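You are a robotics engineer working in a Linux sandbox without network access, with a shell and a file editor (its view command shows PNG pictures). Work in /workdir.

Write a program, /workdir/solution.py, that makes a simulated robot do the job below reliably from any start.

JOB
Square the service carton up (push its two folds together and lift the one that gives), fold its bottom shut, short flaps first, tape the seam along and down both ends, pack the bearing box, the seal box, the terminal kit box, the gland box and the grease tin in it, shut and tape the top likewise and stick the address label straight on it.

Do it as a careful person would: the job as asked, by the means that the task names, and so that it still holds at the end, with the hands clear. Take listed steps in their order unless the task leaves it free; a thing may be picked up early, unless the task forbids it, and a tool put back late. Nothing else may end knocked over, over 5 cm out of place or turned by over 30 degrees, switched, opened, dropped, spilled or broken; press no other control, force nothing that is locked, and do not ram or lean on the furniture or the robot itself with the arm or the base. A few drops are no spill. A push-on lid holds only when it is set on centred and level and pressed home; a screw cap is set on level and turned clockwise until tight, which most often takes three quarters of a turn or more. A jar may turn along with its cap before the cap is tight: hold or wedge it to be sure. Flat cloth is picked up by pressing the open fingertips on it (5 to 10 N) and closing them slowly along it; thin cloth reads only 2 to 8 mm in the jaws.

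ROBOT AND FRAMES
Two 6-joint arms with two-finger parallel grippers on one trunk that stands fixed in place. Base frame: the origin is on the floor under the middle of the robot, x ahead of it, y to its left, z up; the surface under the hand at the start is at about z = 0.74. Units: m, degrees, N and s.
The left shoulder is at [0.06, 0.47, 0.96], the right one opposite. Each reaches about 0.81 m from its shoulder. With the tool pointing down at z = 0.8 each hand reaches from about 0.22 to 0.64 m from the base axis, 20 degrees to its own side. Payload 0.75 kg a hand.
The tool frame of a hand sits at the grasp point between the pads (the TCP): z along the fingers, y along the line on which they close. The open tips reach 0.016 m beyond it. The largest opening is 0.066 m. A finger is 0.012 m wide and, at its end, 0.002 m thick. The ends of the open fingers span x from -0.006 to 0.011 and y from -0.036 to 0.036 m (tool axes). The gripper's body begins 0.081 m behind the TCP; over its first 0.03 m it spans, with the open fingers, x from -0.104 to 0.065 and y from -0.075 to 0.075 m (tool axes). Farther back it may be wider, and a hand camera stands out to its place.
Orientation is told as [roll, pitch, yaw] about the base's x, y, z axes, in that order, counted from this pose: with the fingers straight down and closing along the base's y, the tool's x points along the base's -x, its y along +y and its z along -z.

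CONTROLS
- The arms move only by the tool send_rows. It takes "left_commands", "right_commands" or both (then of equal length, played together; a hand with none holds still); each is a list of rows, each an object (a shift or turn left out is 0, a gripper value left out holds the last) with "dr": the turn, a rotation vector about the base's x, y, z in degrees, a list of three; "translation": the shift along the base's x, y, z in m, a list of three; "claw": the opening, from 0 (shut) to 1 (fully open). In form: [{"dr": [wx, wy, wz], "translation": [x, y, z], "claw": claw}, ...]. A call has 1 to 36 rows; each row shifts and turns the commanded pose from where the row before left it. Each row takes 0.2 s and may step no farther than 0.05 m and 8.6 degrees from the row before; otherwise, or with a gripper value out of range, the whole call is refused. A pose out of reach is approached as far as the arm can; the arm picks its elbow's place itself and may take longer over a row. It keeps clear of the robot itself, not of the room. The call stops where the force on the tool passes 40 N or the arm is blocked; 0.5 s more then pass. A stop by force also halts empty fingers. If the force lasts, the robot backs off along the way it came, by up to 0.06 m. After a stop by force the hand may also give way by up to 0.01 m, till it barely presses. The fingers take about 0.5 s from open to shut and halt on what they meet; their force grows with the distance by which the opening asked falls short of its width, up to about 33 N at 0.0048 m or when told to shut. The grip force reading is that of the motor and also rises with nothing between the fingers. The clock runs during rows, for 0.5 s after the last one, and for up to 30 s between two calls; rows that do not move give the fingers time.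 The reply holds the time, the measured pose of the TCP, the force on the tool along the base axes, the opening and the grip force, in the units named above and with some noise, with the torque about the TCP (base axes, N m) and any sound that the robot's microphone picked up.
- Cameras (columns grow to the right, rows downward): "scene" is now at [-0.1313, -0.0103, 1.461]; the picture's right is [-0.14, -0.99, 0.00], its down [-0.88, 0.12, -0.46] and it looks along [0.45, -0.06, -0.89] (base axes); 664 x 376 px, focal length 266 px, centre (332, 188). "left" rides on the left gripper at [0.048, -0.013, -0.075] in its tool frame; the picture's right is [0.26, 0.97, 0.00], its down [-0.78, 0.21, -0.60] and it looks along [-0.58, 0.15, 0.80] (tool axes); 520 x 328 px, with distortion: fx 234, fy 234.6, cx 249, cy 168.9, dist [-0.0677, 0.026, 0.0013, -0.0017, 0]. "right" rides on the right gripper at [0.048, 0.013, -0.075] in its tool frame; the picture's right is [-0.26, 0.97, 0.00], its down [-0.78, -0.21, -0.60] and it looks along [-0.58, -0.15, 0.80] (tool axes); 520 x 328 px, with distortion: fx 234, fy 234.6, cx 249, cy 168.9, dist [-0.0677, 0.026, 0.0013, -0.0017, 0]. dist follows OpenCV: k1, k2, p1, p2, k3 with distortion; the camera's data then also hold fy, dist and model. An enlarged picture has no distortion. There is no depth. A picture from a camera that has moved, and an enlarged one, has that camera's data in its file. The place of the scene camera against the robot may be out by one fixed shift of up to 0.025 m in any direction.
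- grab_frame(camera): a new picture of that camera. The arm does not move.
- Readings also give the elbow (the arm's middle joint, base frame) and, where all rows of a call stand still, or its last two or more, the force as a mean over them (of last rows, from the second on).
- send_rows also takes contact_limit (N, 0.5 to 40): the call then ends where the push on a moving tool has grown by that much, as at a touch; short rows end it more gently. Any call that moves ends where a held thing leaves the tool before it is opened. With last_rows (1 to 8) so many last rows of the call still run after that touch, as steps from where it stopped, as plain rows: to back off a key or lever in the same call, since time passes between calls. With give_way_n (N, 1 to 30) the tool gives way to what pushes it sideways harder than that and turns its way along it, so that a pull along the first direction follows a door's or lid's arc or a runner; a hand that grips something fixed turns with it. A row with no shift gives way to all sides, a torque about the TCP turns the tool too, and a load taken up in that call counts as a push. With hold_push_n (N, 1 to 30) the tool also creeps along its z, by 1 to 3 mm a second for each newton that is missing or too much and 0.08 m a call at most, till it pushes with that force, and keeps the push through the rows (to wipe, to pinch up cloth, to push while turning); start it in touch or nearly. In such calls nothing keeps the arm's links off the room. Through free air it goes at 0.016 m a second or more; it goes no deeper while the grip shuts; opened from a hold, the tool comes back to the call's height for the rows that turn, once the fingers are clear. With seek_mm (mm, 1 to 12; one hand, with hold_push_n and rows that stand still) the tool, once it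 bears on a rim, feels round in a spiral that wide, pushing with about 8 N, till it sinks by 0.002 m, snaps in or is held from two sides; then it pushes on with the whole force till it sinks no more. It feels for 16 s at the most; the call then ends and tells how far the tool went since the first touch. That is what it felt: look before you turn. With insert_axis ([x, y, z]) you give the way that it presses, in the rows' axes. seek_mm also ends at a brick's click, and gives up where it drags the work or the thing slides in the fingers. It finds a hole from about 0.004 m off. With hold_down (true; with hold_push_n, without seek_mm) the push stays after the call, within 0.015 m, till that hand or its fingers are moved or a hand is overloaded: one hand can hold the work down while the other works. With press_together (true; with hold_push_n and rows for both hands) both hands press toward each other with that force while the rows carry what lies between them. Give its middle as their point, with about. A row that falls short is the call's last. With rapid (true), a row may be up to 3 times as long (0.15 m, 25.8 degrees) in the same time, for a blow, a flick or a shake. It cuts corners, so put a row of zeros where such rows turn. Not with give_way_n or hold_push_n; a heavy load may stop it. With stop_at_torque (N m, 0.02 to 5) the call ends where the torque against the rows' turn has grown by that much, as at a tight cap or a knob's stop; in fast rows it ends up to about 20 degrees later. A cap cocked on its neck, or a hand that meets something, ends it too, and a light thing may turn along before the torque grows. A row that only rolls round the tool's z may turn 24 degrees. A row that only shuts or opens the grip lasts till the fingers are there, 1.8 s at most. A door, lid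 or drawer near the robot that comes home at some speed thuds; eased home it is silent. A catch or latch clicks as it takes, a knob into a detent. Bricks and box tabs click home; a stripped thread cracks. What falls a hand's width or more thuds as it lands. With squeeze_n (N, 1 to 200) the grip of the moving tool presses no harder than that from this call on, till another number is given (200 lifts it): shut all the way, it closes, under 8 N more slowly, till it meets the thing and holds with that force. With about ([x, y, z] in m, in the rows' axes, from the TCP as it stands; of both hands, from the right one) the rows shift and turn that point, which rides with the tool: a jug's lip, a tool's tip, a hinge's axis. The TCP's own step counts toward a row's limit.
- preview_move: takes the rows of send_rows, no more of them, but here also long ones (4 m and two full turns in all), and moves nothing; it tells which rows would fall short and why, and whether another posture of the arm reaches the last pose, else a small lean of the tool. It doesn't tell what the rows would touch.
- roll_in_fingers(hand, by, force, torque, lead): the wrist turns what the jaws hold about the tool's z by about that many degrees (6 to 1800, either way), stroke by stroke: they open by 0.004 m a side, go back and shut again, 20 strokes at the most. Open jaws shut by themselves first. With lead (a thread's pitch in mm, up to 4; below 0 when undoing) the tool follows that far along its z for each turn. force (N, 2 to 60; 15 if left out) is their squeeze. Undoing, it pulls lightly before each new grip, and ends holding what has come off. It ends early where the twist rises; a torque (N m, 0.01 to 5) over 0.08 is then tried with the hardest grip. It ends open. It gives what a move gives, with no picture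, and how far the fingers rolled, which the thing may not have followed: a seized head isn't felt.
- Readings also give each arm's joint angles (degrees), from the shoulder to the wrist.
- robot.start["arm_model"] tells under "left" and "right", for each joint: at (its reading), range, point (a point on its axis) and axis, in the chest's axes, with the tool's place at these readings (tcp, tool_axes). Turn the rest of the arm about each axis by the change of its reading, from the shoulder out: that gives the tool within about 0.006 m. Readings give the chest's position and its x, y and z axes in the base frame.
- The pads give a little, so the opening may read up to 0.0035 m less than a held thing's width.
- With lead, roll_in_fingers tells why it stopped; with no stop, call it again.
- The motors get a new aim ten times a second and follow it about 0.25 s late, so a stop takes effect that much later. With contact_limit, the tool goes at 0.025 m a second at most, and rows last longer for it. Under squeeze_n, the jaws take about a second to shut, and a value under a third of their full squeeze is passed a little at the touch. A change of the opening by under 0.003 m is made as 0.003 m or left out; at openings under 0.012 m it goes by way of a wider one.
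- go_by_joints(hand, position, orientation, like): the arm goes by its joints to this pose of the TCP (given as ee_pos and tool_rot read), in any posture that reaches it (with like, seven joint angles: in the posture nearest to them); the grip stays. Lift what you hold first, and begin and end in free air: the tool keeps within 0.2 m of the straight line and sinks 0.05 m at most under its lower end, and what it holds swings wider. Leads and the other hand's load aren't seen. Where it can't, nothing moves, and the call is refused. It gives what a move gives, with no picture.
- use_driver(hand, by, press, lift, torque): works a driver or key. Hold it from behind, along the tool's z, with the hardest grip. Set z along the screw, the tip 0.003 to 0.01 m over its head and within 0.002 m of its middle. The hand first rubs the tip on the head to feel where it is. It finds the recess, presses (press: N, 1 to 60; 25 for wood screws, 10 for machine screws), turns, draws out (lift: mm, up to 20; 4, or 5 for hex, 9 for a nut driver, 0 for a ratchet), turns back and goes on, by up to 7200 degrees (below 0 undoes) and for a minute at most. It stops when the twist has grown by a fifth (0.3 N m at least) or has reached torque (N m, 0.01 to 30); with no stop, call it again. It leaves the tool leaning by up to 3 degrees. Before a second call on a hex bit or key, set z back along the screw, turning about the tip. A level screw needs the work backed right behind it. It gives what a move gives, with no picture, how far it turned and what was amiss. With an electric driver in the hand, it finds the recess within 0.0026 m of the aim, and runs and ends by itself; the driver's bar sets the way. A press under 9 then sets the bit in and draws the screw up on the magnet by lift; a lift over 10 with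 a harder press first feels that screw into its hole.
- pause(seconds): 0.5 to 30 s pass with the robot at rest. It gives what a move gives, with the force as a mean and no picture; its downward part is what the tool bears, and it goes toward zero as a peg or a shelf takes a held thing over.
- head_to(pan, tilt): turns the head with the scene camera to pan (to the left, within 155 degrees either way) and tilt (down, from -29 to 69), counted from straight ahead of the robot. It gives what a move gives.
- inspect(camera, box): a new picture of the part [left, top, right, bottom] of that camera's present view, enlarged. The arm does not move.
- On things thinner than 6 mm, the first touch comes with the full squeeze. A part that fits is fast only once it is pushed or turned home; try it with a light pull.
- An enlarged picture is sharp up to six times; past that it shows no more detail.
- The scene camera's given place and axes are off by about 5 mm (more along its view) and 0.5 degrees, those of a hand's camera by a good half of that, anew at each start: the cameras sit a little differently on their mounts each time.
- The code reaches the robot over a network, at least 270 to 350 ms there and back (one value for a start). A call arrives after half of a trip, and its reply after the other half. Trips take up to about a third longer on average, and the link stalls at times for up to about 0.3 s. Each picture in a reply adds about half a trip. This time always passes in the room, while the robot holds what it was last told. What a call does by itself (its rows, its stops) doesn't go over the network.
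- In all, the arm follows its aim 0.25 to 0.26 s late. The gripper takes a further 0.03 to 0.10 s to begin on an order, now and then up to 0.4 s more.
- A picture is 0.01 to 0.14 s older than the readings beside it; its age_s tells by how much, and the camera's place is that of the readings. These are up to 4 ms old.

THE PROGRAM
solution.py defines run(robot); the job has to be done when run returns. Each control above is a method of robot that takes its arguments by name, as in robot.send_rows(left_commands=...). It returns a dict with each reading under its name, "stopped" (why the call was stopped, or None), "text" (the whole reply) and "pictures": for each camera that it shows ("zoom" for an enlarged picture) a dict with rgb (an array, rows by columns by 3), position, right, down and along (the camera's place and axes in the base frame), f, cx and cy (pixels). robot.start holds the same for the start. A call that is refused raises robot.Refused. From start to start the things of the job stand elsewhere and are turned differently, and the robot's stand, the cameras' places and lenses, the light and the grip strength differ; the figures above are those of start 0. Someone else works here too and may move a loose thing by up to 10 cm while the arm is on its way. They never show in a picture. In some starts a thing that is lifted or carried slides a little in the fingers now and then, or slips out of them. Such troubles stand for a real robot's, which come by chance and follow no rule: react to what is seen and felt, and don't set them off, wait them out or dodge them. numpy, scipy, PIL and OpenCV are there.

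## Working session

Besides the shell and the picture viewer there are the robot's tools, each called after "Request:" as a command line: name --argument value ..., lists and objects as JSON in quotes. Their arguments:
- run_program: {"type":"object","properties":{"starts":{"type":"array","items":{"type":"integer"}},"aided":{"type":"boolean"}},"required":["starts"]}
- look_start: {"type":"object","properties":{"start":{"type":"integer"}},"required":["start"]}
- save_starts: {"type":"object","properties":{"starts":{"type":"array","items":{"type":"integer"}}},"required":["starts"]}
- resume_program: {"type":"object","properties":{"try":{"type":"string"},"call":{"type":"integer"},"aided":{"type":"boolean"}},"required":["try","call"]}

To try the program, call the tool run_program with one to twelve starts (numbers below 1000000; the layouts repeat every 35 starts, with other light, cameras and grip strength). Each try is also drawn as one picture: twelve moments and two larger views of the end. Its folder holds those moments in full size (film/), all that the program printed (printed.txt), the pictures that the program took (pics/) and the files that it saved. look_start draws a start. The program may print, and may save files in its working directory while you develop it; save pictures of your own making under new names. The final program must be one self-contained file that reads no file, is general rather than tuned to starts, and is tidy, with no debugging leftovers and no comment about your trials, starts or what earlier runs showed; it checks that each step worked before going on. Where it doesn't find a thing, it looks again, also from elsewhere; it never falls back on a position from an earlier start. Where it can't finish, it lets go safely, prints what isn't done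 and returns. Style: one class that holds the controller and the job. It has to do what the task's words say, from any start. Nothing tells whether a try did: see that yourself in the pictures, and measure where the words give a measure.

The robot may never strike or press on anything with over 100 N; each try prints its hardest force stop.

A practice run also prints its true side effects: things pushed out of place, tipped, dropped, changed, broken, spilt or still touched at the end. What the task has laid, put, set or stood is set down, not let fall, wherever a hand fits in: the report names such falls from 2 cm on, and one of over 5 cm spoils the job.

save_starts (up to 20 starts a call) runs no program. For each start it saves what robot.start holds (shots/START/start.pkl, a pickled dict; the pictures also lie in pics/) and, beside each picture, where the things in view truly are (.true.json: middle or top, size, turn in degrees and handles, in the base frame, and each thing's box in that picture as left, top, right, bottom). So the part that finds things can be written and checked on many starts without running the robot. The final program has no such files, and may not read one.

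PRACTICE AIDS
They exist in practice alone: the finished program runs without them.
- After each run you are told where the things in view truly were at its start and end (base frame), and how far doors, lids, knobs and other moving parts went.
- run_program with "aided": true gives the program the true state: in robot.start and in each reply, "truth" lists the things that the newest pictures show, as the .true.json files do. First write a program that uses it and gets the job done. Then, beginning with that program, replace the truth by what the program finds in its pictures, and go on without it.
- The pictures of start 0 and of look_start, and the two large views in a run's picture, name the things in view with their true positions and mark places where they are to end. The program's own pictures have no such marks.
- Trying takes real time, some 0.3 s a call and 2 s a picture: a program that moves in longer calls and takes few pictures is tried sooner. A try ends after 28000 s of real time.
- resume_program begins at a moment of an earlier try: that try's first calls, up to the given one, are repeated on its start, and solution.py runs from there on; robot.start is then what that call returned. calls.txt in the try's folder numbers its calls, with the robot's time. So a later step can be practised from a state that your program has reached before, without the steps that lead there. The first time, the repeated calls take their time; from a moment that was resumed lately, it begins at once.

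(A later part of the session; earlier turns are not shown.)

View /workdir/dev/v.png

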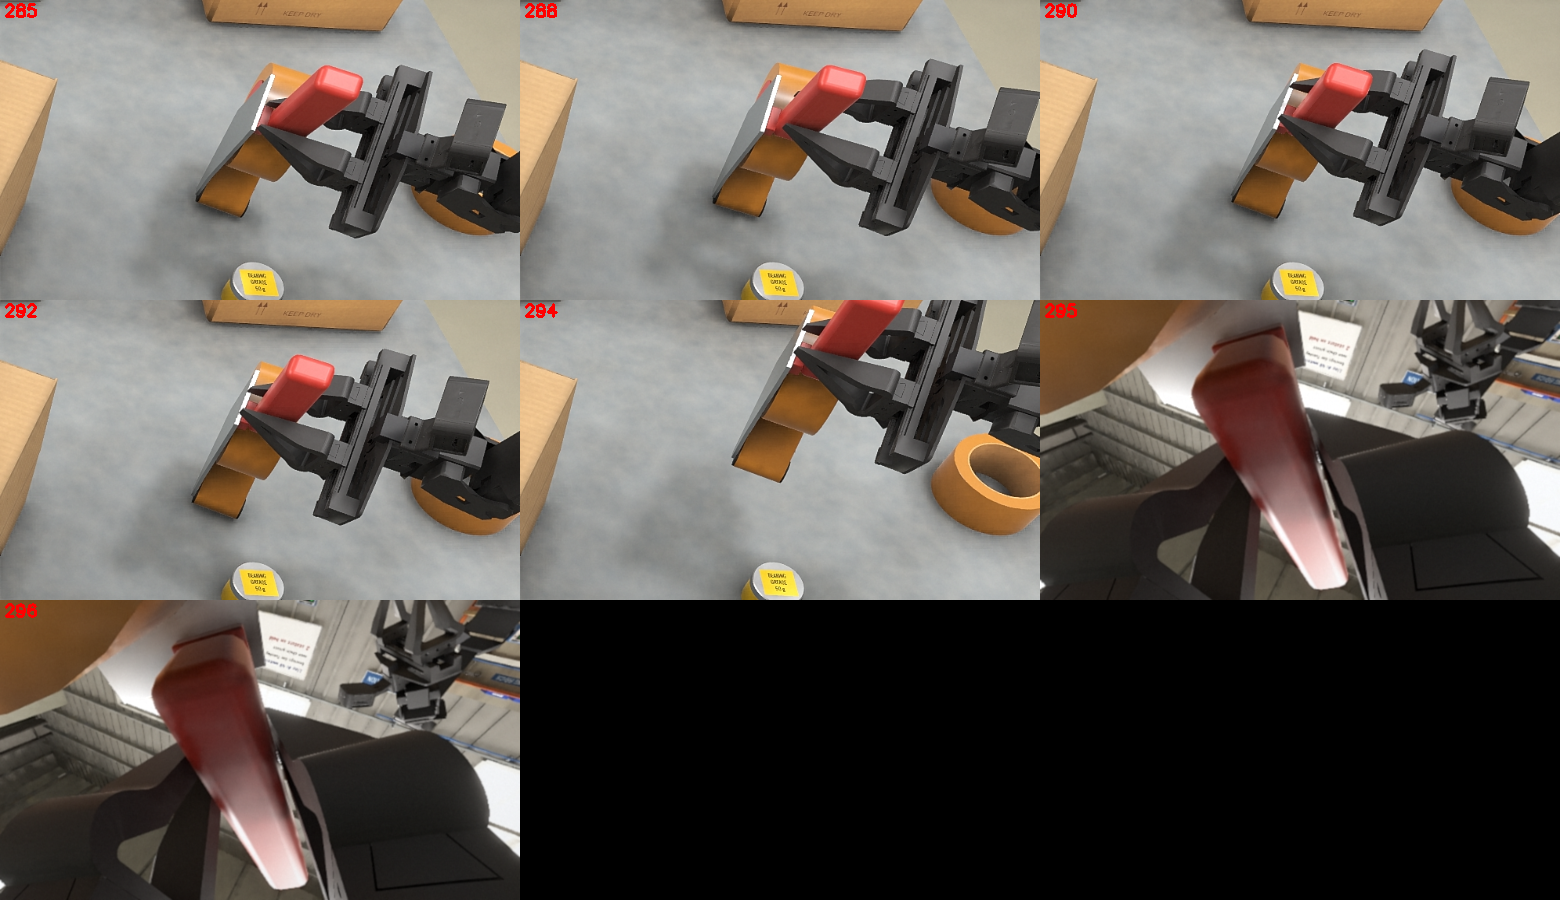

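```bash
cd /workdir; wc -l src/*.py; cat src/00_head.py
```

```text
  407 src/00_head.py
  190 src/10_arms.py
  194 src/20_eyes.py
  405 src/30_erect.py
  128 src/40_tape.py
  277 src/50_pack.py
   21 src/60_close.py
   98 src/70_label.py
   49 src/90_run.py
 1769 total
"""Erects, packs, tapes and labels the service carton.

Lengths are in metres, angles in degrees. A pose is (position, rotation matrix) in the base frame; a waypoint
adds the wrench that the hand is to exert there. A place is (x, y, yaw) on the bench. A shape is a list of convex
parts, each given by its corners. The carton's axes are u (along the seam), w (across it) and up.
"""
import re
from collections import namedtuple
from itertools import product

import cv2
import numpy as np
from scipy.ndimage import gaussian_filter1d
from scipy.optimize import minimize
from scipy.spatial.transform import Rotation


def vec(*values):
    return np.array(values[0] if len(values) == 1 else values, float)


X, Y, Z = np.eye(3)
ZERO = np.zeros(3)
DOWN = np.diag([-1., 1., -1.])
LEFT, RIGHT = HANDS = ('left', 'right')
SIDE = {LEFT: 1, RIGHT: -1}
BENCH = 0.74

JOINT_LOW = vec(-175, -104, 2, -175, -105, -175)
JOINT_HIGH = vec(175, 70, 178, 175, 126, 175)
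STIFFNESS = vec(78, 180, 180, 50, 50, 10)           # N m per radian
UPPER_ARM, FOREARM, HAND_LENGTH = vec(.06, 0, .3), .3, .1998
EASY_REACH = .565                                   # farther from the shoulder the force reading is unusable
OPENING = .066
TIP = vec(0, 0, .016)
HULL = vec([(x, y * s, z) for s in (-1, 1) for x, y, z in (
    (0, .036, .016), (.022, .075, -.072), (-.022, .075, -.072), (.022, .075, -.1), (-.022, .075, -.1),
    (.065, .027, -.065), (.065, .027, -.092), (-.115, .022, -.1), (-.115, .022, -.145),
    (.04, .04, -.22), (-.04, .04, -.22))])
CAMERA_EYE = {hand: vec(.048, -.013 * SIDE[hand], -.075) for hand in HANDS}

# How far things may be from where they read. An arm's rows: six joints, its camera's shift and turn, its foot's.
ARM_DOUBT = vec([1, .6, .6], [3, 3, 3], [.003] * 3, [.35] * 3, [.004] * 3, [.4, .4, .01])
SCENE_DOUBT = vec([.015] * 3, [.6] * 3)

HALF_CARTON = vec(.122, .087, 0)                    # to the middle of the walls
ON_ITS_SIDE, ON_ITS_END = vec(.124, .137, .089), vec(.089, .095, .124)      # half sizes, flaps toward the robot
FLAP, FLOOR = .086, .008
AJAR = -43                                          # where the front top flap rests while the carton is packed
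RIM_ON_FLAPS, RIM_ON_BOTTOM = .187, .104            # height of the long flaps' creases
SITE = vec(.36, -.03, -25)                          # where both hands reach the carton best
SWEEP = .17                                         # the room that it needs there to be turned
PUSHING_PAD = vec(0, -.02, .016)                    # on the right hand, as it squares the carton up

WARM = vec(1, 0, -1)


def unit(v):
    return v / np.linalg.norm(v, axis=-1, keepdims=True)


def cos_sin(angle):
    return np.cos(np.radians(angle)), np.sin(np.radians(angle))


def bearing(v):
    return np.degrees(np.arctan2(v[1], v[0]))


def wrap(angle, period=360):
    return (angle + period / 2) % period - period / 2


def spin(rotation_vector):
    return cv2.Rodrigues(np.radians(rotation_vector))[0]


def rotvec(matrix):
    return Rotation.from_matrix(matrix).as_rotvec(degrees=True)


def rz(angle):
    return spin(Z * angle)


def aim(heading, lean=0., roll=0.):
    """Fingers leaning from straight down toward a heading, then rolled about themselves."""
    return rz(heading) @ spin(-Y * lean) @ DOWN @ rz(roll)


def at(point, rotation, force=ZERO, offset=TIP):
    """The waypoint that has the tool's point `offset` at `point`, pushing there with `force`."""
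    arm = rotation @ offset
    return point - arm, rotation, np.r_[force, np.cross(arm, force)]


def shifted(pose, by=ZERO, force=ZERO):
    return at(pose[0] + by, pose[1], force, ZERO)


def facing(hand, eye, target, roll=0.):
    """The waypoint that has the hand's camera at `eye` and shows the target clear of the fingers."""
    sight = unit(target - eye)
    rotation = aim(bearing(sight), np.degrees(np.arccos(-sight[2])), roll) @ spin(vec(6 * SIDE[hand], 23, 0))
    return at(eye, rotation, offset=CAMERA_EYE[hand])


def blend(a, b, share):
    return (a[0] + (b[0] - a[0]) * share, spin(rotvec(b[1] @ a[1].T) * share) @ a[1],
            *(x + (y - x) * share for x, y in zip(a[2:], b[2:])))


def steps_between(a, b, shift, turn):
    return int(np.ceil(max(np.linalg.norm(b[0] - a[0]) / shift, np.linalg.norm(rotvec(b[1] @ a[1].T)) / turn) - 1e-6))


def lowest(pose):
    return pose[0][2] + (HULL @ pose[1][2]).min()


def hand_points(opening):
    """Points all over a hand, in its tool's axes."""
    fingers = [(x * min(.006 + .32 * back, .028), side * min(opening / 2 + y, .075), .016 - back)
               for back in np.arange(0, .088, .011) for y in (0, .002 + .45 * back) for x in (-1, 1) for side in (-1, 1)]
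    return np.r_[fingers, block((-.022, .022), np.linspace(-.075, .075, 7), (-.072, -.1)),
                 block([.065], (-.027, 0, .027), (-.065, -.092)), block((-.06, -.09, -.115), (-.022, .022), (-.1, -.145)),
                 block((-.04, 0, .04), (-.04, 0, .04), np.arange(-.11, -.3, -.03))]


def swept(poses, opening):
    points = hand_points(opening)
    return np.concatenate([pose[0] + points @ pose[1].T for pose in poses])


def clearance(points, obstacles):
    """The least distance from these points to any of the obstacles: blocks, each as (place, size[, corner radius])."""
    def distance(place, size, rounding=0.):
        local = (points - spot(place)) @ rz(place[2])
        beyond = np.abs(local[:, :2]) - size[:2] / 2 + rounding
        aside = np.linalg.norm(np.maximum(beyond, 0), axis=1) + np.minimum(beyond.max(1), 0) - rounding
        return np.maximum(aside, local[:, 2] - size[2]).min()

    return min(distance(*obstacle) for obstacle in obstacles)


def moved(place, x=0., y=0.):
    return place + rz(place[2]) @ vec(x, y, 0)


def shoulder(hand):
    return vec(.06, .47 * SIDE[hand], .96)


def stretch(hand, pose):
    """The wrist's distance from the shoulder."""
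    return np.linalg.norm(pose[0] - pose[1][:, 2] * HAND_LENGTH - shoulder(hand))


def forward(hand, joints):
    """The tool's pose, and each joint's axis and pivot."""
    twist = -SIDE[hand] * Z
    point, rotation, hinges = shoulder(hand), np.eye(3), []
    for angle, axis, link in zip(joints, (twist, Y, Y, twist, Y, twist),
                                 (ZERO, UPPER_ARM, Z * FOREARM, ZERO, ZERO, Z * HAND_LENGTH)):
        hinges.append((rotation @ axis, point))
        rotation = rotation @ spin(axis * angle)
        point = point + rotation @ link
    return point, rotation, hinges


def jacobian(hand, joints):
    point, _, hinges = forward(hand, joints)
    axes, pivots = map(np.array, zip(*hinges))
    return np.c_[np.cross(axes, point - pivots), axes].T


def inverse(hand, pose, wrist_bend=1):
    """Joint angles with the elbow up and the wrist bent forward (1) or back (-1); NaN out of reach."""
    wrist = pose[0] - pose[1][:, 2] * HAND_LENGTH - shoulder(hand)
    upper, crank = np.linalg.norm(UPPER_ARM), np.arctan2(UPPER_ARM[0], UPPER_ARM[2])
    cosine = (wrist @ wrist - upper ** 2 - FOREARM ** 2) / (2 * upper * FOREARM)
    if abs(cosine) > 1:
        return np.full(6, np.nan)
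    bend = np.arccos(cosine)
    lift = np.degrees(np.arctan2(np.hypot(*wrist[:2]), wrist[2]) - crank
                      - np.arctan2(FOREARM * np.sin(bend), upper + FOREARM * cosine))
    waist, elbow = bearing(wrist), np.degrees(bend + crank)
    rest = (rz(waist) @ spin(Y * (lift + elbow))).T @ pose[1]
    sign = -SIDE[hand]
    return vec(sign * waist, lift, elbow, sign * bearing(rest[:, 2] * wrist_bend),
               wrist_bend * np.degrees(np.arccos(np.clip(rest[2, 2], -1, 1))), sign * bearing(rest[2, :2] * (-1, 1) * wrist_bend))


def block(xs, ys, zs):
    return vec(list(product(xs, ys, zs)))


def drum(x, y, radius, zs):
    return vec([(x + radius * c, y + radius * s, z) for c, s in zip(*cos_sin(np.arange(0, 360, 15))) for z in zs])


def spot(place, height=0.):
    return vec(place[0], place[1], BENCH + height)


def placed(shape, place):
    rotation = rz(place[2])
    return [spot(place) + part @ rotation.T for part in shape]


def flat_carton():
    """The upper faces of the folded carton, about the middle of the wall that it lies on."""
    left = [block((-.1178, .046), (-.1356, .1356), [0]), block((-.1215, .05), (-.05, .05), [0])]
    right = [block((.054, .2878), (-.137, .137), [.0117]), block((.05, .2915), (-.052, .052), [.0117])]
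    return [part + np.outer(.006 + .019 * part[:, 0], Z) for part in left] + right


def swing(angle):
    """How far the right fold has moved when the flat carton has opened by this angle."""
    c, s = cos_sin(angle)
    return vec(c - 1, 0, s - .035) * .17


def lying_carton(half, slant=0.):
    part = block((-half[0], half[0]), (-half[1], half[1]), (0, 2 * half[2]))
    return [part + np.outer(part[:, 2] * np.radians(slant), X)]


def standing_carton(rim, flaps):
    """The carton with its upper flaps (at -u, +u, -w, +w) folded in by these angles from upright."""
    shape = [block((-.124, .124), (-.089, .089), (0, rim - .002))]
    for wall, angle in zip((-X, X, -Y, Y), flaps):
        half = np.where(wall, .002, HALF_CARTON - .005)
        flap = block((-half[0], half[0]), (-half[1], half[1]), (0, FLAP))
        shape.append(flap @ spin(np.cross(wall, Z) * angle).T + crease(wall, rim))
    return shape


def crease(wall, rim):
    return wall * HALF_CARTON + Z * (rim - .004 * abs(wall[0]))


def project(view, points):
    local = (points - view['eye']) @ view['axes']
    return view['centre'] + view['focal'] * local[..., :2] / np.maximum(local[..., 2:], .02)


def sample(image, pixels):
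    """The image's values at these pixels; NaN outside it."""
    grid = pixels.astype('f4').reshape(len(pixels), -1, 2)
    values = cv2.remap(image, grid[..., 0], grid[..., 1], cv2.INTER_LINEAR, borderValue=(np.nan,) * 3)
    return values.reshape(pixels.shape[:-1] + image.shape[2:])


def silhouette(pixels, shape, size):
    """The mask of a shape whose corners show at these pixels, and the rim of each part as corner indices."""
    mask, rims, first = np.zeros(size, 'f4'), [], 0
    for part in shape:
        rims.append(first + cv2.convexHull(pixels[first:first + len(part)].astype('f4'), returnPoints=False)[:, 0])
        cv2.fillConvexPoly(mask, (pixels[rims[-1]] * 16).round().astype('i4'), 1, shift=4)
        first += len(part)
    return mask, rims


def edge_marks(view, shape, tint, reach):
    """Looks across the shape's outline, `reach` pixels to each side, for where the tint ends.

    Gives each outline point as weights of the corners, its outward normal and the edge found (NaN for none).
    """
    corners = np.concatenate(shape)
    pixels, each = project(view, corners), np.eye(len(corners))
    mask, rims = silhouette(pixels, shape, view['rgb'].shape[:2])
    weights, tangents = [], []
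    for a, b in ((a, b) for rim in rims for a, b in zip(rim, np.roll(rim, -1))):
        count = min(int(np.linalg.norm(pixels[b] - pixels[a]) / 8 + .5), 40)
        weights += [each[a] + (each[b] - each[a]) * (i + .5) / count for i in range(count)]
        tangents += [pixels[b] - pixels[a]] * count
    weights, tangents = vec(weights), unit(vec(tangents))
    points, normals = project(view, weights @ corners), tangents[:, ::-1] * (1, -1)
    outer = sample(mask, points[:, None] + normals[:, None] * vec(2.5, 5, 8)[:, None]).max(1) < .5
    weights, tangents, points, normals = (x[outer] for x in (weights, tangents, points, normals))
    if not outer.any():
        return weights, normals, points
    offsets = np.arange(-reach - 4, reach + 4.01, .5)
    colours = sample(view['rgb'], points[:, None, None] + offsets[:, None, None] * normals[:, None, None]
                     + np.arange(-2, 3)[:, None] * tangents[:, None, None]).mean(2)
    fall = np.nan_to_num(-2 * gaussian_filter1d(colours @ tint, 2, axis=1, order=1))
    light = colours.max(2)
    fall[~(np.roll(light, -7, 1) > .35 * np.roll(light, 7, 1)) & (tint.sum() == 0)] = 0     # hidden by an arm
    fall[:, :8] = fall[:, -8:] = 0
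    best = np.clip(fall.argmax(1), 1, len(offsets) - 2)
    before, peak, after = (fall[np.arange(len(best)), best + i] for i in (-1, 0, 1))
    found = offsets[best] + .25 * (before - after) / np.minimum(before - 2 * peak + after, -1e-6)
    found[(peak < 4) | (before <= 0) | (after <= 0)] = np.nan
    return weights, normals, points + found[:, None] * normals


def confirmed(view, shape, tint):
    """The share of the shape's outline that lies on an edge of the picture."""
    weights, _, edges = edge_marks(view, shape, tint, 4)
    return np.sum(np.linalg.norm(project(view, weights @ np.concatenate(shape)) - edges, axis=1) < 1.5) / max(len(edges), 1)


def fit_outline(model, guess, doubt, tint, reach):
    """Tunes the values of `model` (values -> shape, views) until the shape's outline lies on the pictures' edges."""
    def misses(change):
        shape, views = model(guess + change * doubt)
        corners = np.concatenate(shape)
        return np.concatenate([((project(view, weights @ corners) - edges) * normals).sum(1)
                               for view, (weights, normals, edges) in zip(views, marks)])

    change = np.zeros(len(guess))
    for pixels in np.r_[np.geomspace(reach, 4, 5).round(), 4]:
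        shape, views = model(guess + change * doubt)
        marks = [edge_marks(view, shape, tint, pixels) for view in views]
        for scale in pixels / vec(3, 5, 7):
            miss = misses(change)
            slopes = np.nan_to_num([misses(change + step) - miss for step in np.eye(len(guess)) * .01]) / .01
            weighted = slopes * np.nan_to_num(.25 / (scale ** 2 + miss ** 2))
            change -= np.linalg.solve(weighted @ slopes.T + np.eye(len(guess)), weighted @ np.nan_to_num(miss) + change)
    return guess + change * doubt


def tan(colours):
    """How much like card these colours are, from 0 to 1."""
    red, green, blue = np.moveaxis(colours, -1, 0)
    return np.clip((red - blue) / (red + 1e-3) * 8 - .6, 0, 1) * (green > .68 * red) * (blue > .3 * red) * (red > .6)


def hued(hue, spread, saturation):
    def likeness(colours):
        hues, saturations, _ = cv2.split(cv2.cvtColor(colours.astype('f4'), cv2.COLOR_RGB2HSV))
        return (np.abs(wrap(hues - hue)) < spread) * np.clip((saturations - saturation) * 8, 0, 1)
    return likeness


def grey(colours):
    return np.clip(2 - 8 * np.ptp(colours, axis=-1) / (colours.max(-1) + 1e-3), 0, 1)


def print_shades(item, points):
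    """The shade that an item's top has at these points of it."""
    shades = np.zeros(points.shape[:-1])
    for half, low, high, shade in item.marks:
        inside = np.minimum(half * item.size[0] - np.abs(points[..., 0]),
                            (high - low) / 2 * item.size[1] - np.abs(points[..., 1] - (high + low) / 2 * item.size[1]))
        shades += (shade - shades) * np.clip(.5 + inside / .002, 0, 1)
    return shades


def fit_print(view, item, top, doubt):
    """Tunes the values of `top` (values -> pose of the item's top) until its print lies on the picture's.

    Gives the values and the likeness, up to 1.
    """
    points = block(*(np.linspace(-.47, .47, 60) * item.size[axis] for axis in (0, 1)), [0])
    shades, image = print_shades(item, points), cv2.GaussianBlur(view['rgb'] @ item.tint.astype('f4'), (0, 0), 1)

    def cost(change):
        origin, axes = top(change * doubt)
        seen = sample(image, project(view, origin + points @ axes.T))
        shown = ~np.isnan(seen)
        return .003 * change @ change - (np.corrcoef(seen[shown], shades[shown])[0, 1] if shown.mean() > .6 else 0)

    steps = np.eye(len(doubt))
    start = min(np.r_[steps * 0, steps, -steps, steps * 2, steps * -2], key=cost)
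    best = minimize(cost, start, method='Nelder-Mead', options=dict(initial_simplex=np.r_[[start], start + steps / 2], xatol=.02))
    return best.x * doubt, -best.fun


# The `marks` on an item's top show in `tint`; each is (half width, from, to, shade), in parts of the top's size.
Item = namedtuple('Item', 'name size tint likeness marks')
BOX_PRINT = (.35, .29, .39, .5), (.42, .04, .16, .45), (.3, -.13, -.02, .45), (.36, -.445, -.23, 1), (.27, -.41, -.27, .55)
BEARINGS = Item('bearing box', vec(.052, .052, .034), X, hued(212, 25, .2), BOX_PRINT)
SEALS = Item('seal box', vec(.045, .06, .024), X, hued(140, 35, .2), BOX_PRINT)
TERMINALS = Item('terminal kit box', vec(.05, .078, .036), Y, grey, BOX_PRINT)
GLANDS = Item('gland box', vec(.048, .07, .032), Z, hued(25, 20, .2), BOX_PRINT)
TIN = Item('grease tin', vec(.051, .051, .037), vec(.4, .4, -1), hued(55, 20, .12), [(.33, -.3, .3, 1)])
GOODS = {LEFT: [BEARINGS, SEALS, TERMINALS, GLANDS], RIGHT: [TIN]}
FEEDER = vec(.12, .118, .075)
LABEL = Item('address label', vec(.092, .13, .075), Z, grey,
             ((.413, -.438, .438, 1), (.33, .33, .39, .7), (.3, -.07, .18, .85), (.29, -.32, -.17, .55)))
PINCH, LABEL_W = .045, -.043                        # from the label's middle to the fingertips; from the seam to it

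Plan = namedtuple('Plan', 'cost line slide space')

# Degrees and metres by which a grasp differs from one straight down across an item's middle.
Grasp = namedtuple('Grasp', 'turn lean skew roll slide')

# `outline` is told from the bench by `tint`; `patch` is the part that has the thing's own colour.
Thing = namedtuple('Thing', 'name outline tint patch likeness yaws')

# The tape gun as it lies, about its roller: x from the handle to the roller, y toward the roll.
HANDLE = block((-.294, -.165), (.022, .0425), (.016, .043))
GUN = Thing('tape gun', [drum(-.105, .06, .054, (.005, .054)), HANDLE], WARM,
            [drum(-.105, .06, .037, [.055]), HANDLE], hued(0, 13, .3), range(-60, 61, 4))
SPARE_ROLL = Thing('spare roll', [drum(0, 0, .054, (0, .048))], WARM, [drum(0, 0, .054, (0, .048))], hued(30, 15, .35), [0])
ROLLER, GUN_GRIP, GUN_HEEL = vec(0, 0, .029), vec(-.187, .032, .019), vec(.008, -.007, 0)
ROLLER_RADIUS = .012


def gun_rotation(yaw, pitch, roll=90):
    return rz(yaw) @ spin(Y * pitch) @ spin(X * roll)


class Trouble(Exception):
    """A step has not worked."""
```

```bash
cd /workdir; cat src/10_arms.py
```

```text
class Packer:
    def __init__(self, robot):
        self.robot = robot
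        self.reading = dict(robot.start)
        self.error = {LEFT: ARM_DOUBT * 0, RIGHT: ARM_DOUBT * 0, 'scene': SCENE_DOUBT * 0}
        self.goal = {hand: shifted(self.read_pose(hand)) for hand in HANDS}
        self.command = {hand: self.read_pose(hand) for hand in HANDS}
        self.last_way = {hand: np.zeros(6) for hand in HANDS}
        self.trim = {hand: np.zeros(6) for hand in HANDS}
        self.load = {hand: (0, ZERO) for hand in HANDS}
        self.working_point = {hand: ZERO for hand in HANDS}
        self.bend = {hand: 1 for hand in HANDS}
        self.heard = ''
        self.overview = None
        self.carton, self.shape, self.rim, self.flaps, self.slant = None, flat_carton(), RIM_ON_FLAPS, None, 0
        self.edge, self.site, self.push_line, self.slide = 0, SITE, 0, 0
        self.gun_place, self.gun_in_hand = None, None
        self.places, self.packed, self.in_hand, self.label_skew = {}, [], None, 0
        self.obstacles = {'platform': (ZERO, vec(.36, 1.6, .093))}

    # ---- The arms: soft joints with friction, which read a few degrees wrong ----

    def call(self, control, **arguments):
        try:
            reply = getattr(self.robot, control)(**arguments)
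        except self.robot.Refused as refusal:
            raise Trouble(f'{control} was refused: {refusal}')
        self.reading.update(reply)
        self.heard += reply.get('heard') or ''
        return reply

    def read_pose(self, hand):
        angles = self.reading[hand + '_tool_rot']
        return vec(self.reading[hand + '_ee_pos']), Rotation.from_euler('xyz', angles, degrees=True).as_matrix() @ DOWN

    def opening(self, hand):
        return self.reading[hand + '_opening']

    def true_pose(self, hand, joints):
        error = self.error[hand]
        point, rotation, _ = forward(hand, joints + error[:2].ravel())
        tilt = spin(error[5])
        return shoulder(hand) + error[4] + tilt @ (point - shoulder(hand)), tilt @ rotation

    def pose(self, hand):
        return self.true_pose(hand, inverse(hand, self.read_pose(hand), self.bend[hand]))

    def joints(self, hand, pose):
        """What the joints read when the tool truly has this pose."""
        error = self.error[hand]
        back = spin(-error[5])
        pose = shoulder(hand) + back @ (pose[0] - shoulder(hand) - error[4]), back @ pose[1]
        return inverse(hand, pose, self.bend[hand]) - error[:2].ravel()

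    def strain(self, hand, pose, margin=8):
        """By how much a pose is too far out, or too near the end of a joint."""
        joints = self.joints(hand, pose)
        play = np.r_[joints - JOINT_LOW, JOINT_HIGH - joints, joints[4] * self.bend[hand] - 1].min()
        return max(0, stretch(hand, pose) - EASY_REACH) + np.nan_to_num(np.maximum(0, margin - play) / 100, nan=1)

    def reachable(self, hand, pose, margin=8):
        return self.strain(hand, pose, margin) == 0

    def lead(self, hand, waypoint, way):
        """The command that holds a waypoint against the arm's sag, its friction, its load and the push asked."""
        joints = self.joints(hand, waypoint)
        if not np.all((JOINT_LOW < joints) & (joints < JOINT_HIGH)):
            raise Trouble(f'the {hand} arm cannot reach {waypoint[0].round(3)}')
        rates = jacobian(hand, joints)
        lever = rates[2]
        sag = vec(0, -.15 - 2.2 * lever[1], .45, -2.6 * lever[3], -1.2 * lever[4], 0)
        friction = vec(.15, .1 + 1.15 * abs(lever[1]), .32, .18, .22, .1)
        weight, centre = self.load[hand]
        wrench = waypoint[2] + at(ZERO, waypoint[1], Z * weight, centre)[2]
        return forward(hand, joints - sag + friction * way + np.degrees(wrench @ rates / STIFFNESS) + self.trim[hand])[:2]

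    def move(self, left=None, right=None, speed=.15, turning=35, rows=1, rest=1, claw=None, sliding=1., **options):
        """Takes each hand through its waypoint or list of waypoints, in step with the other."""
        routes = {hand: route if isinstance(route, list) else [route]
                  for hand, route in zip(HANDS, (left, right)) if route is not None}
        ticks = [{hand: (self.goal[hand], self.last_way[hand]) for hand in routes}]
        for leg in range(max(map(len, routes.values()))):
            ends = {hand: (ticks[-1][hand][0], route[min(leg, len(route) - 1)]) for hand, route in routes.items()}
            count = max(rows, *(steps_between(*pair, speed * .2, turning * .2) for pair in ends.values()))
            for share in np.arange(1, count + 1) / count:
                before, after = ticks[-1], {}
                for hand, pair in ends.items():
                    waypoint = blend(*pair, share)
                    turned = self.joints(hand, waypoint) - self.joints(hand, before[hand][0])
                    way = np.clip(before[hand][1] + turned / .04, -1, 1)
                    after[hand] = waypoint, way, self.lead(hand, waypoint, way * sliding)
                ticks.append(after)
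        self.send(ticks[1:] + ticks[-1:] * rest, claw if isinstance(claw, dict) else dict.fromkeys(routes, claw), options)

    def send(self, ticks, claws, options, retries=2):
        """Plays the ticks' commands. Far out, the joints' friction can pass for a blow: such a stop is played through."""
        rows, tick_of_row, last = {hand: [] for hand in ticks[0]}, [], dict(self.command)
        for index, tick in enumerate(ticks):
            parts = max(1, *(steps_between(last[hand], tick[hand][2], .049, 8.5) for hand in tick))
            tick_of_row += [index] * parts
            for hand, (_, _, command) in tick.items():
                rows[hand] += [{'translation': ((command[0] - last[hand][0]) / parts).tolist(),
                                'dr': (rotvec(command[1] @ last[hand][1].T) / parts).tolist(),
                                **({} if claws.get(hand) is None else {'claw': float(claws[hand])})}] * parts
                last[hand] = command
        for first in range(0, len(tick_of_row), 36):
            reply = self.call('send_rows', **{hand + '_commands': rows[hand][first:first + 36] for hand in rows}, **options)
            stop = reply['stopped'] or 'out of reach' * ('out of reach' in reply['text'])
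            if stop:
                held = {hand: (self.goal[hand], self.last_way[hand], self.command[hand]) for hand in HANDS}
                self.command = {hand: self.read_pose(hand) for hand in HANDS}
                blow = re.search(r'row (\d+) \((left|right) hand\): the force', stop)
                if blow and retries and stretch(blow[2], self.read_pose(blow[2])) > .5:
                    rest = ticks[tick_of_row[first + int(blow[1]) - 1]:]
                    return self.send([{**held, **tick} for tick in rest], claws, options, retries - 1)
                self.goal = {hand: shifted(self.pose(hand)) for hand in HANDS}
                self.trim = {hand: np.zeros(6) for hand in HANDS}
                raise Trouble(f'a move was cut short ({stop})')
        for hand, state in ticks[-1].items():
            self.goal[hand], self.last_way[hand], self.command[hand] = state

    def shift(self, left=None, right=None, **options):
        self.move(*(by if by is None else shifted(self.goal[hand], by) for hand, by in zip(HANDS, (left, right))), **options)

    def grip(self, claw, *hands, **options):
        self.move(**{hand: self.goal[hand] for hand in hands}, claw=claw, rest=4, **options)

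    def travel(self, left=None, right=None, **options):
        """Goes through free air by the joints, sinking no lower than at either end."""
        routes = {}
        ends = {hand: end for hand, end in zip(HANDS, (left, right)) if end is not None}
        spans = {hand: (self.joints(hand, self.goal[hand]), self.joints(hand, end)) for hand, end in ends.items()}
        widest = np.max([np.abs(last - first) for first, last in spans.values()])
        if np.isnan(widest):
            raise Trouble('a pose is out of reach')
        for hand, (first, last) in spans.items():
            floor = min(lowest(self.goal[hand]), lowest(ends[hand]))
            poses = [self.true_pose(hand, joints) for joints in np.linspace(first, last, int(widest / 7) + 2)[1:]]
            routes[hand] = [shifted(pose, Z * max(0, floor - lowest(pose))) for pose in poses]
            self.trim[hand] = np.zeros(6)
        self.move(**routes, speed=.22, turning=40, **options)

    def restart_arm(self, hand, pose):
        """Brings an arm, whatever its posture and last command, to a pose in free air."""
        self.trim[hand], self.last_way[hand] = np.zeros(6), np.zeros(6)
        command = self.lead(hand, pose, 0)
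        self.call('go_by_joints', hand=hand, position=command[0].tolist(), like=np.insert(self.joints(hand, pose), 2, 0).tolist(),
                  orientation=Rotation.from_matrix(command[1] @ DOWN).as_euler('xyz', degrees=True).tolist())
        self.goal[hand], self.command[hand] = pose, command

    def lag(self, hand):
        goal, pose = self.goal[hand], self.pose(hand)
        return goal[0] - pose[0] + (goal[1] - pose[1]) @ self.working_point[hand]

    def settle(self, *hands, rounds=2, along=(X, Y, Z)):
        """Trims away what is left between the hands and their goals, along some of the carton's axes."""
        axes = vec(along) @ rz(self.carton[2]).T
        for _ in range(rounds):
            lags = {hand: axes @ self.lag(hand) @ axes for hand in hands}
            lags = {hand: np.clip(lag, -.008, .008) for hand, lag in lags.items() if np.linalg.norm(lag) > .001}
            if not lags:
                return
            for hand, lag in lags.items():
                rates = jacobian(hand, self.joints(hand, self.goal[hand]))
                turn = np.r_[np.degrees(np.linalg.solve(rates[:3, :3], lag)), ZERO]
                turn[np.abs(turn) < .04] = 0
                self.trim[hand] = self.trim[hand] + turn * np.where(self.last_way[hand] * turn < 0, .5, 1)
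                self.last_way[hand] = np.where(turn, np.sign(turn), self.last_way[hand])
            self.move(**{hand: self.goal[hand] for hand in lags})

    def lower(self, *hands, by):
        """Goes down through what should be free air, and gives up if it is not."""
        for _ in range(count := int(np.ceil(by / .012))):
            self.shift(**dict.fromkeys(hands, -Z * by / count), speed=.06)
            if min(self.lag(hand)[2] for hand in hands) < -.008:
                raise Trouble('something is in the way of a hand')

    def feel(self, *hands, way=-Z, step=.004, most=.04, lag=.0035):
        """Steps the hands along a direction until each is held up, and leaves them just touching."""
        touches = {}
        for _ in range(round(most / step)):
            self.shift(**{hand: way * step for hand in hands if hand not in touches}, speed=.03)
            for hand in hands:
                if hand not in touches and self.lag(hand) @ way > lag:
                    touches[hand] = shifted(self.goal[hand], -way * (self.lag(hand) @ way))
            if len(touches) == len(hands):
                return self.move(**touches, sliding=0)
        raise Trouble('nothing was felt where something should be')
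```

```bash
cd /workdir; cat src/40_tape.py; cat src/90_run.py
```

```text
    # ---- The tape gun ----

    def with_gun(self, point, rotation, force=ZERO, part=ROLLER):
        """The right hand's waypoint that has a part of the gun at `point`."""
        origin, axes = self.gun_in_hand
        return at(point, rotation @ axes.T, force, origin + axes @ part)

    def over_gun(self, place, height=.07):
        """The hand's waypoint over the lying gun's handle, leaning to the right as little as its wrist allows."""
        def over(roll, height):
            return at(placed([GUN_GRIP], place)[0], gun_rotation(place[2], 0, roll) @ aim(180), offset=Z * height)

        return over(min((10, 14, 18), key=lambda roll: sum(self.strain(RIGHT, over(roll, up), 3) for up in (0, .07))), height)

    def gun_raising(self, lift=0.):
        """The gun's way from lying to upright. Its heel stays on the bench at first, or it would droop in the fingers."""
        heel, yaw = placed([GUN_HEEL], self.gun_place)[0], self.gun_place[2]
        pull, turn = max(.05, heel[0] - .56), (yaw - self.site[2]) / 2
        first = np.degrees(np.arccos(-self.over_gun(self.gun_place)[1][2, 2]))
        return [self.with_gun(heel - X * pull * share + Z * lift * roll / 60, gun_rotation(yaw - turn * share, pitch, roll), part=GUN_HEEL)
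                for share, pitch, roll in ((0, 0, first), (0, 6, first + 10), (.2, 11, 37), (.55, 15, 48), (1, 20, 60))
                ] + [self.with_gun(vec(.43, -.38, BENCH + .08), gun_rotation(self.site[2], 75))]

    def take_gun(self):
        """Takes it with the wrist bent back and the hand turned round, as only so no joint meets its end along the seam."""
        self.flip_wrist(RIGHT)
        self.gun_place = self.reach_over(RIGHT, GUN, self.over_gun)
        self.move(right=self.over_gun(self.gun_place, .04), claw=.6)
        self.settle(RIGHT)
        self.move(right=self.over_gun(self.gun_place, .001), speed=.05)
        self.settle(RIGHT)
        self.grip(0, RIGHT)
        self.note('gun gripped', self.opening(RIGHT), at=spot(self.gun_place))  #dev
        self.gun_in_hand = -aim(180) @ GUN_GRIP, aim(180)
        self.load[RIGHT] = 2, ZERO
        *on_bench, upright = self.gun_raising()
        self.move(right=on_bench, turning=25)
        self.load[RIGHT] = 3.9, vec(.078, -.018, 0)
        self.move(right=upright, turning=25, rest=3)
        self.measure_gun((.004, .001, .003, 2, 8, 2))

    def measure_gun(self, doubt=(.001, .0005, .001, .5, 3, 2)):
        """Sees how the gun sits in the fingers."""
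        view, (point, rotation), (origin, axes) = self.look(RIGHT), self.pose(RIGHT), self.gun_in_hand

        def model(values):
            turned = axes @ spin(values[3:])
            self.gun_in_hand = origin + axes @ (GUN_GRIP + values[:3]) - turned @ GUN_GRIP, turned
            return [point + (self.gun_in_hand[0] + part @ turned.T) @ rotation.T for part in GUN.outline], [view]

        values = fit_outline(model, np.zeros(6), vec(doubt), WARM, 45)
        shape, _ = model(values)
        self.working_point[RIGHT] = self.gun_in_hand[0] + self.gun_in_hand[1] @ ROLLER
        self.drawn('tape gun', [view], shape, values, confirmed(view, shape, WARM))  #dev

    def roller_push(self, way):
        """How hard the roller presses this way, from the torque on the wrist's last joint, which has little friction."""
        rotation, (weight, centre) = self.pose(RIGHT)[1], self.load[RIGHT]
        torque = self.reading['right_moment'] + np.cross(rotation @ centre, Z * weight)
        return torque @ rotation[:, 2] / (np.cross(way, rotation @ self.working_point[RIGHT]) @ rotation[:, 2])

    def put_gun_back(self):
        upright, *on_bench = self.gun_raising(.012)[::-1]
        self.move(right=[shifted(upright, Z * .1), upright], turning=25)
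        self.move(right=on_bench[0], turning=25)
        self.load[RIGHT] = 2, ZERO
        self.move(right=on_bench[1:], turning=25)
        self.load[RIGHT], self.working_point[RIGHT] = (0, ZERO), ZERO
        self.shift(right=-Z * .005, speed=.03)
        self.grip(.6, RIGHT)
        self.shift(right=-self.goal[RIGHT][1] @ Z * .08)
        self.flip_wrist(RIGHT)

    def tape_seam(self):
        """Rolls the tape up the far end, along the seam and down the near end, and cuts it there."""
        turn, end = rz(self.carton[2]), .124 + ROLLER_RADIUS

        def roller(u, height, pitch, force=ZERO, by=ZERO):
            point = spot(self.carton, self.rim + .002) + turn @ (vec(u, 0, height) + by)
            return self.with_gun(point, gun_rotation(self.carton[2], pitch), turn @ force)

        def roll(way, stations, force, depth=0., keep=True):
            """The gun yields in the fingers, so the depth that keeps the roller on a wall is felt on the way."""
            for station in stations:
                self.move(right=roller(*station, way * force, way * depth), speed=.03, turning=15, rows=3, rest=2)
                self.settle(RIGHT, rounds=1, along=(Y, Z) if way[0] else [Y])
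                self.roller('roll', depth, self.roller_push(turn @ way))  #dev
                if keep:
                    depth = np.clip(depth + np.clip(force - self.roller_push(turn @ way), -2, 2) * .0025, -.01, .015)
            return depth

        def round_edge(*stations):
            self.trim[RIGHT] = np.zeros(6)
            self.move(right=[roller(*station) for station in stations], speed=.03, turning=15, rest=2)
            self.measure_gun()
            self.move(right=roller(*stations[-1]))
            self.settle(RIGHT)
            self.roller('edge')  #dev

        def beside_seam(height, press=0.):
            return self.on_carton(vec(0, .06, self.rim + .002 + height), aim(-90, 45), -Z * press)

        self.move(right=[roller(.17, .03, 100, by=-Y * .16), roller(.17, 0, 105), roller(end + .012, -.05, 120)])
        round_edge((end + .006, -.052, 120))
        depth = roll(-X, [(end, height, 120) for height in (-.052, -.052, -.052, -.04, -.025, -.012)], 4.2)
        for height in np.arange(-.002, .03, .008):
            roll(-X, [(end, height, 118)], 4.2, depth, keep=False)
            if height > 0 and self.roller_push(turn @ -X) < 2.5:
                break
        round_edge((.112, max(height, .02), 110), (.108, .018, 105))
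        roll(-Z, [(u, ROLLER_RADIUS, 100) for u in (.108, .085, .062, .04)], 6, keep=False)
        self.shift(left=Z * .025)
        self.move([shifted(self.goal[LEFT], turn @ vec(-.04, .09, .03)), beside_seam(.04), beside_seam(.012)])
        self.move(beside_seam(0, 12), rows=4)
        self.note('side')  #dev
        self.measure_gun()
        roll(-Z, [(u, ROLLER_RADIUS, pitch) for u, pitch in
                  ((.01, 86), (-.02, 70), (-.05, 55), (-.08, 42), (-.1, 34), (-.116, 28))], 6, keep=False)
        round_edge((.008 - end, .016, 26), (-.007 - end, .008, 23), (-.007 - end, -.016, 21))
        depth = roll(X, [(-end, *station) for station in [(-.016, 21)] * 3 + [(-.026, 24), (-.036, 27), (-.046, 30)]], 4.2)
        roll(X, [(-end, -.044, pitch) for pitch in (38, 46, 54, 61)], 4, depth / 2, keep=False)
        self.move(right=roller(-end - .03, -.04, 55), speed=.03)
        self.roller('away')  #dev
        self.move(right=[roller(-end - .03, .04, 55), roller(-end, .04, 65, by=-Y * .16)])
        self.shift(left=Z * .05)
        self.park(LEFT)
        self.note('taped')  #dev

    # ---- The job ----

    def withdraw(self, hand):
        """Opens a hand, after putting back the gun if it has it, and brings it up to its lookout."""
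        self.trim[hand], self.working_point[hand] = np.zeros(6), ZERO
        if self.load[hand][0] > 3 and self.opening(hand) > .01:
            self.move(right=self.above(hand, self.goal[hand]))
            self.put_gun_back()
        self.load[hand] = 0, ZERO
        self.goal[hand] = shifted(self.pose(hand))
        self.grip(min(1, self.opening(hand) / OPENING + .2), hand)
        self.shift(**{hand: -self.goal[hand][1] @ Z * .03}, speed=.06)
        if lowest(self.goal[hand]) < .97:
            self.move(**{hand: self.above(hand, self.goal[hand])}, speed=.1)
        if self.bend[hand] < 0:
            self.flip_wrist(hand)
        self.park(hand)

    def recover(self):
        for hand in HANDS:
            self.withdraw(hand)
        if self.carton is not None:
            self.find_again()

    def steps(self):
        """What is to be done, and the actions for it, which are begun anew if one of them does not work."""
        taping = self.hold_flaps, self.take_gun, self.tape_seam, self.put_gun_back
        return [('find the carton', self.calibrate),
                ('square the carton up', self.make_room, self.square_up),
                ('stand it bottom up', self.make_room, self.stand_up),
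                ('fold the short bottom flaps', self.fold_short_bottom_flaps),
                ('turn it lengthwise', self.turn_lengthwise),
                ('fold the long bottom flaps', self.fold_long_flaps),
                ('tape the bottom', *taping),
                ('lay the carton on its end', self.lay_on_end),
                ('stand it on its bottom', self.stand_on_bottom),
                ('open it', self.open_front_flap),
                ('pack the bearing box', self.pack_bearings),
                ('pack the seal box', self.pack_seals),
                ('pack the terminal kit box', self.pack_terminals),
                ('pack the gland box', self.pack_glands),
                ('pack the grease tin', self.pack_tin),
                ('bend the front flap up again', self.close_front_flap),
                ('fold the short top flaps', self.fold_short_top_flaps),
                ('turn the carton back', self.turn_back),
                ('fold the long top flaps', self.fold_long_flaps),
                ('tape the top', *taping),
                ('stick the label on', self.take_label, self.stick_label)]
```

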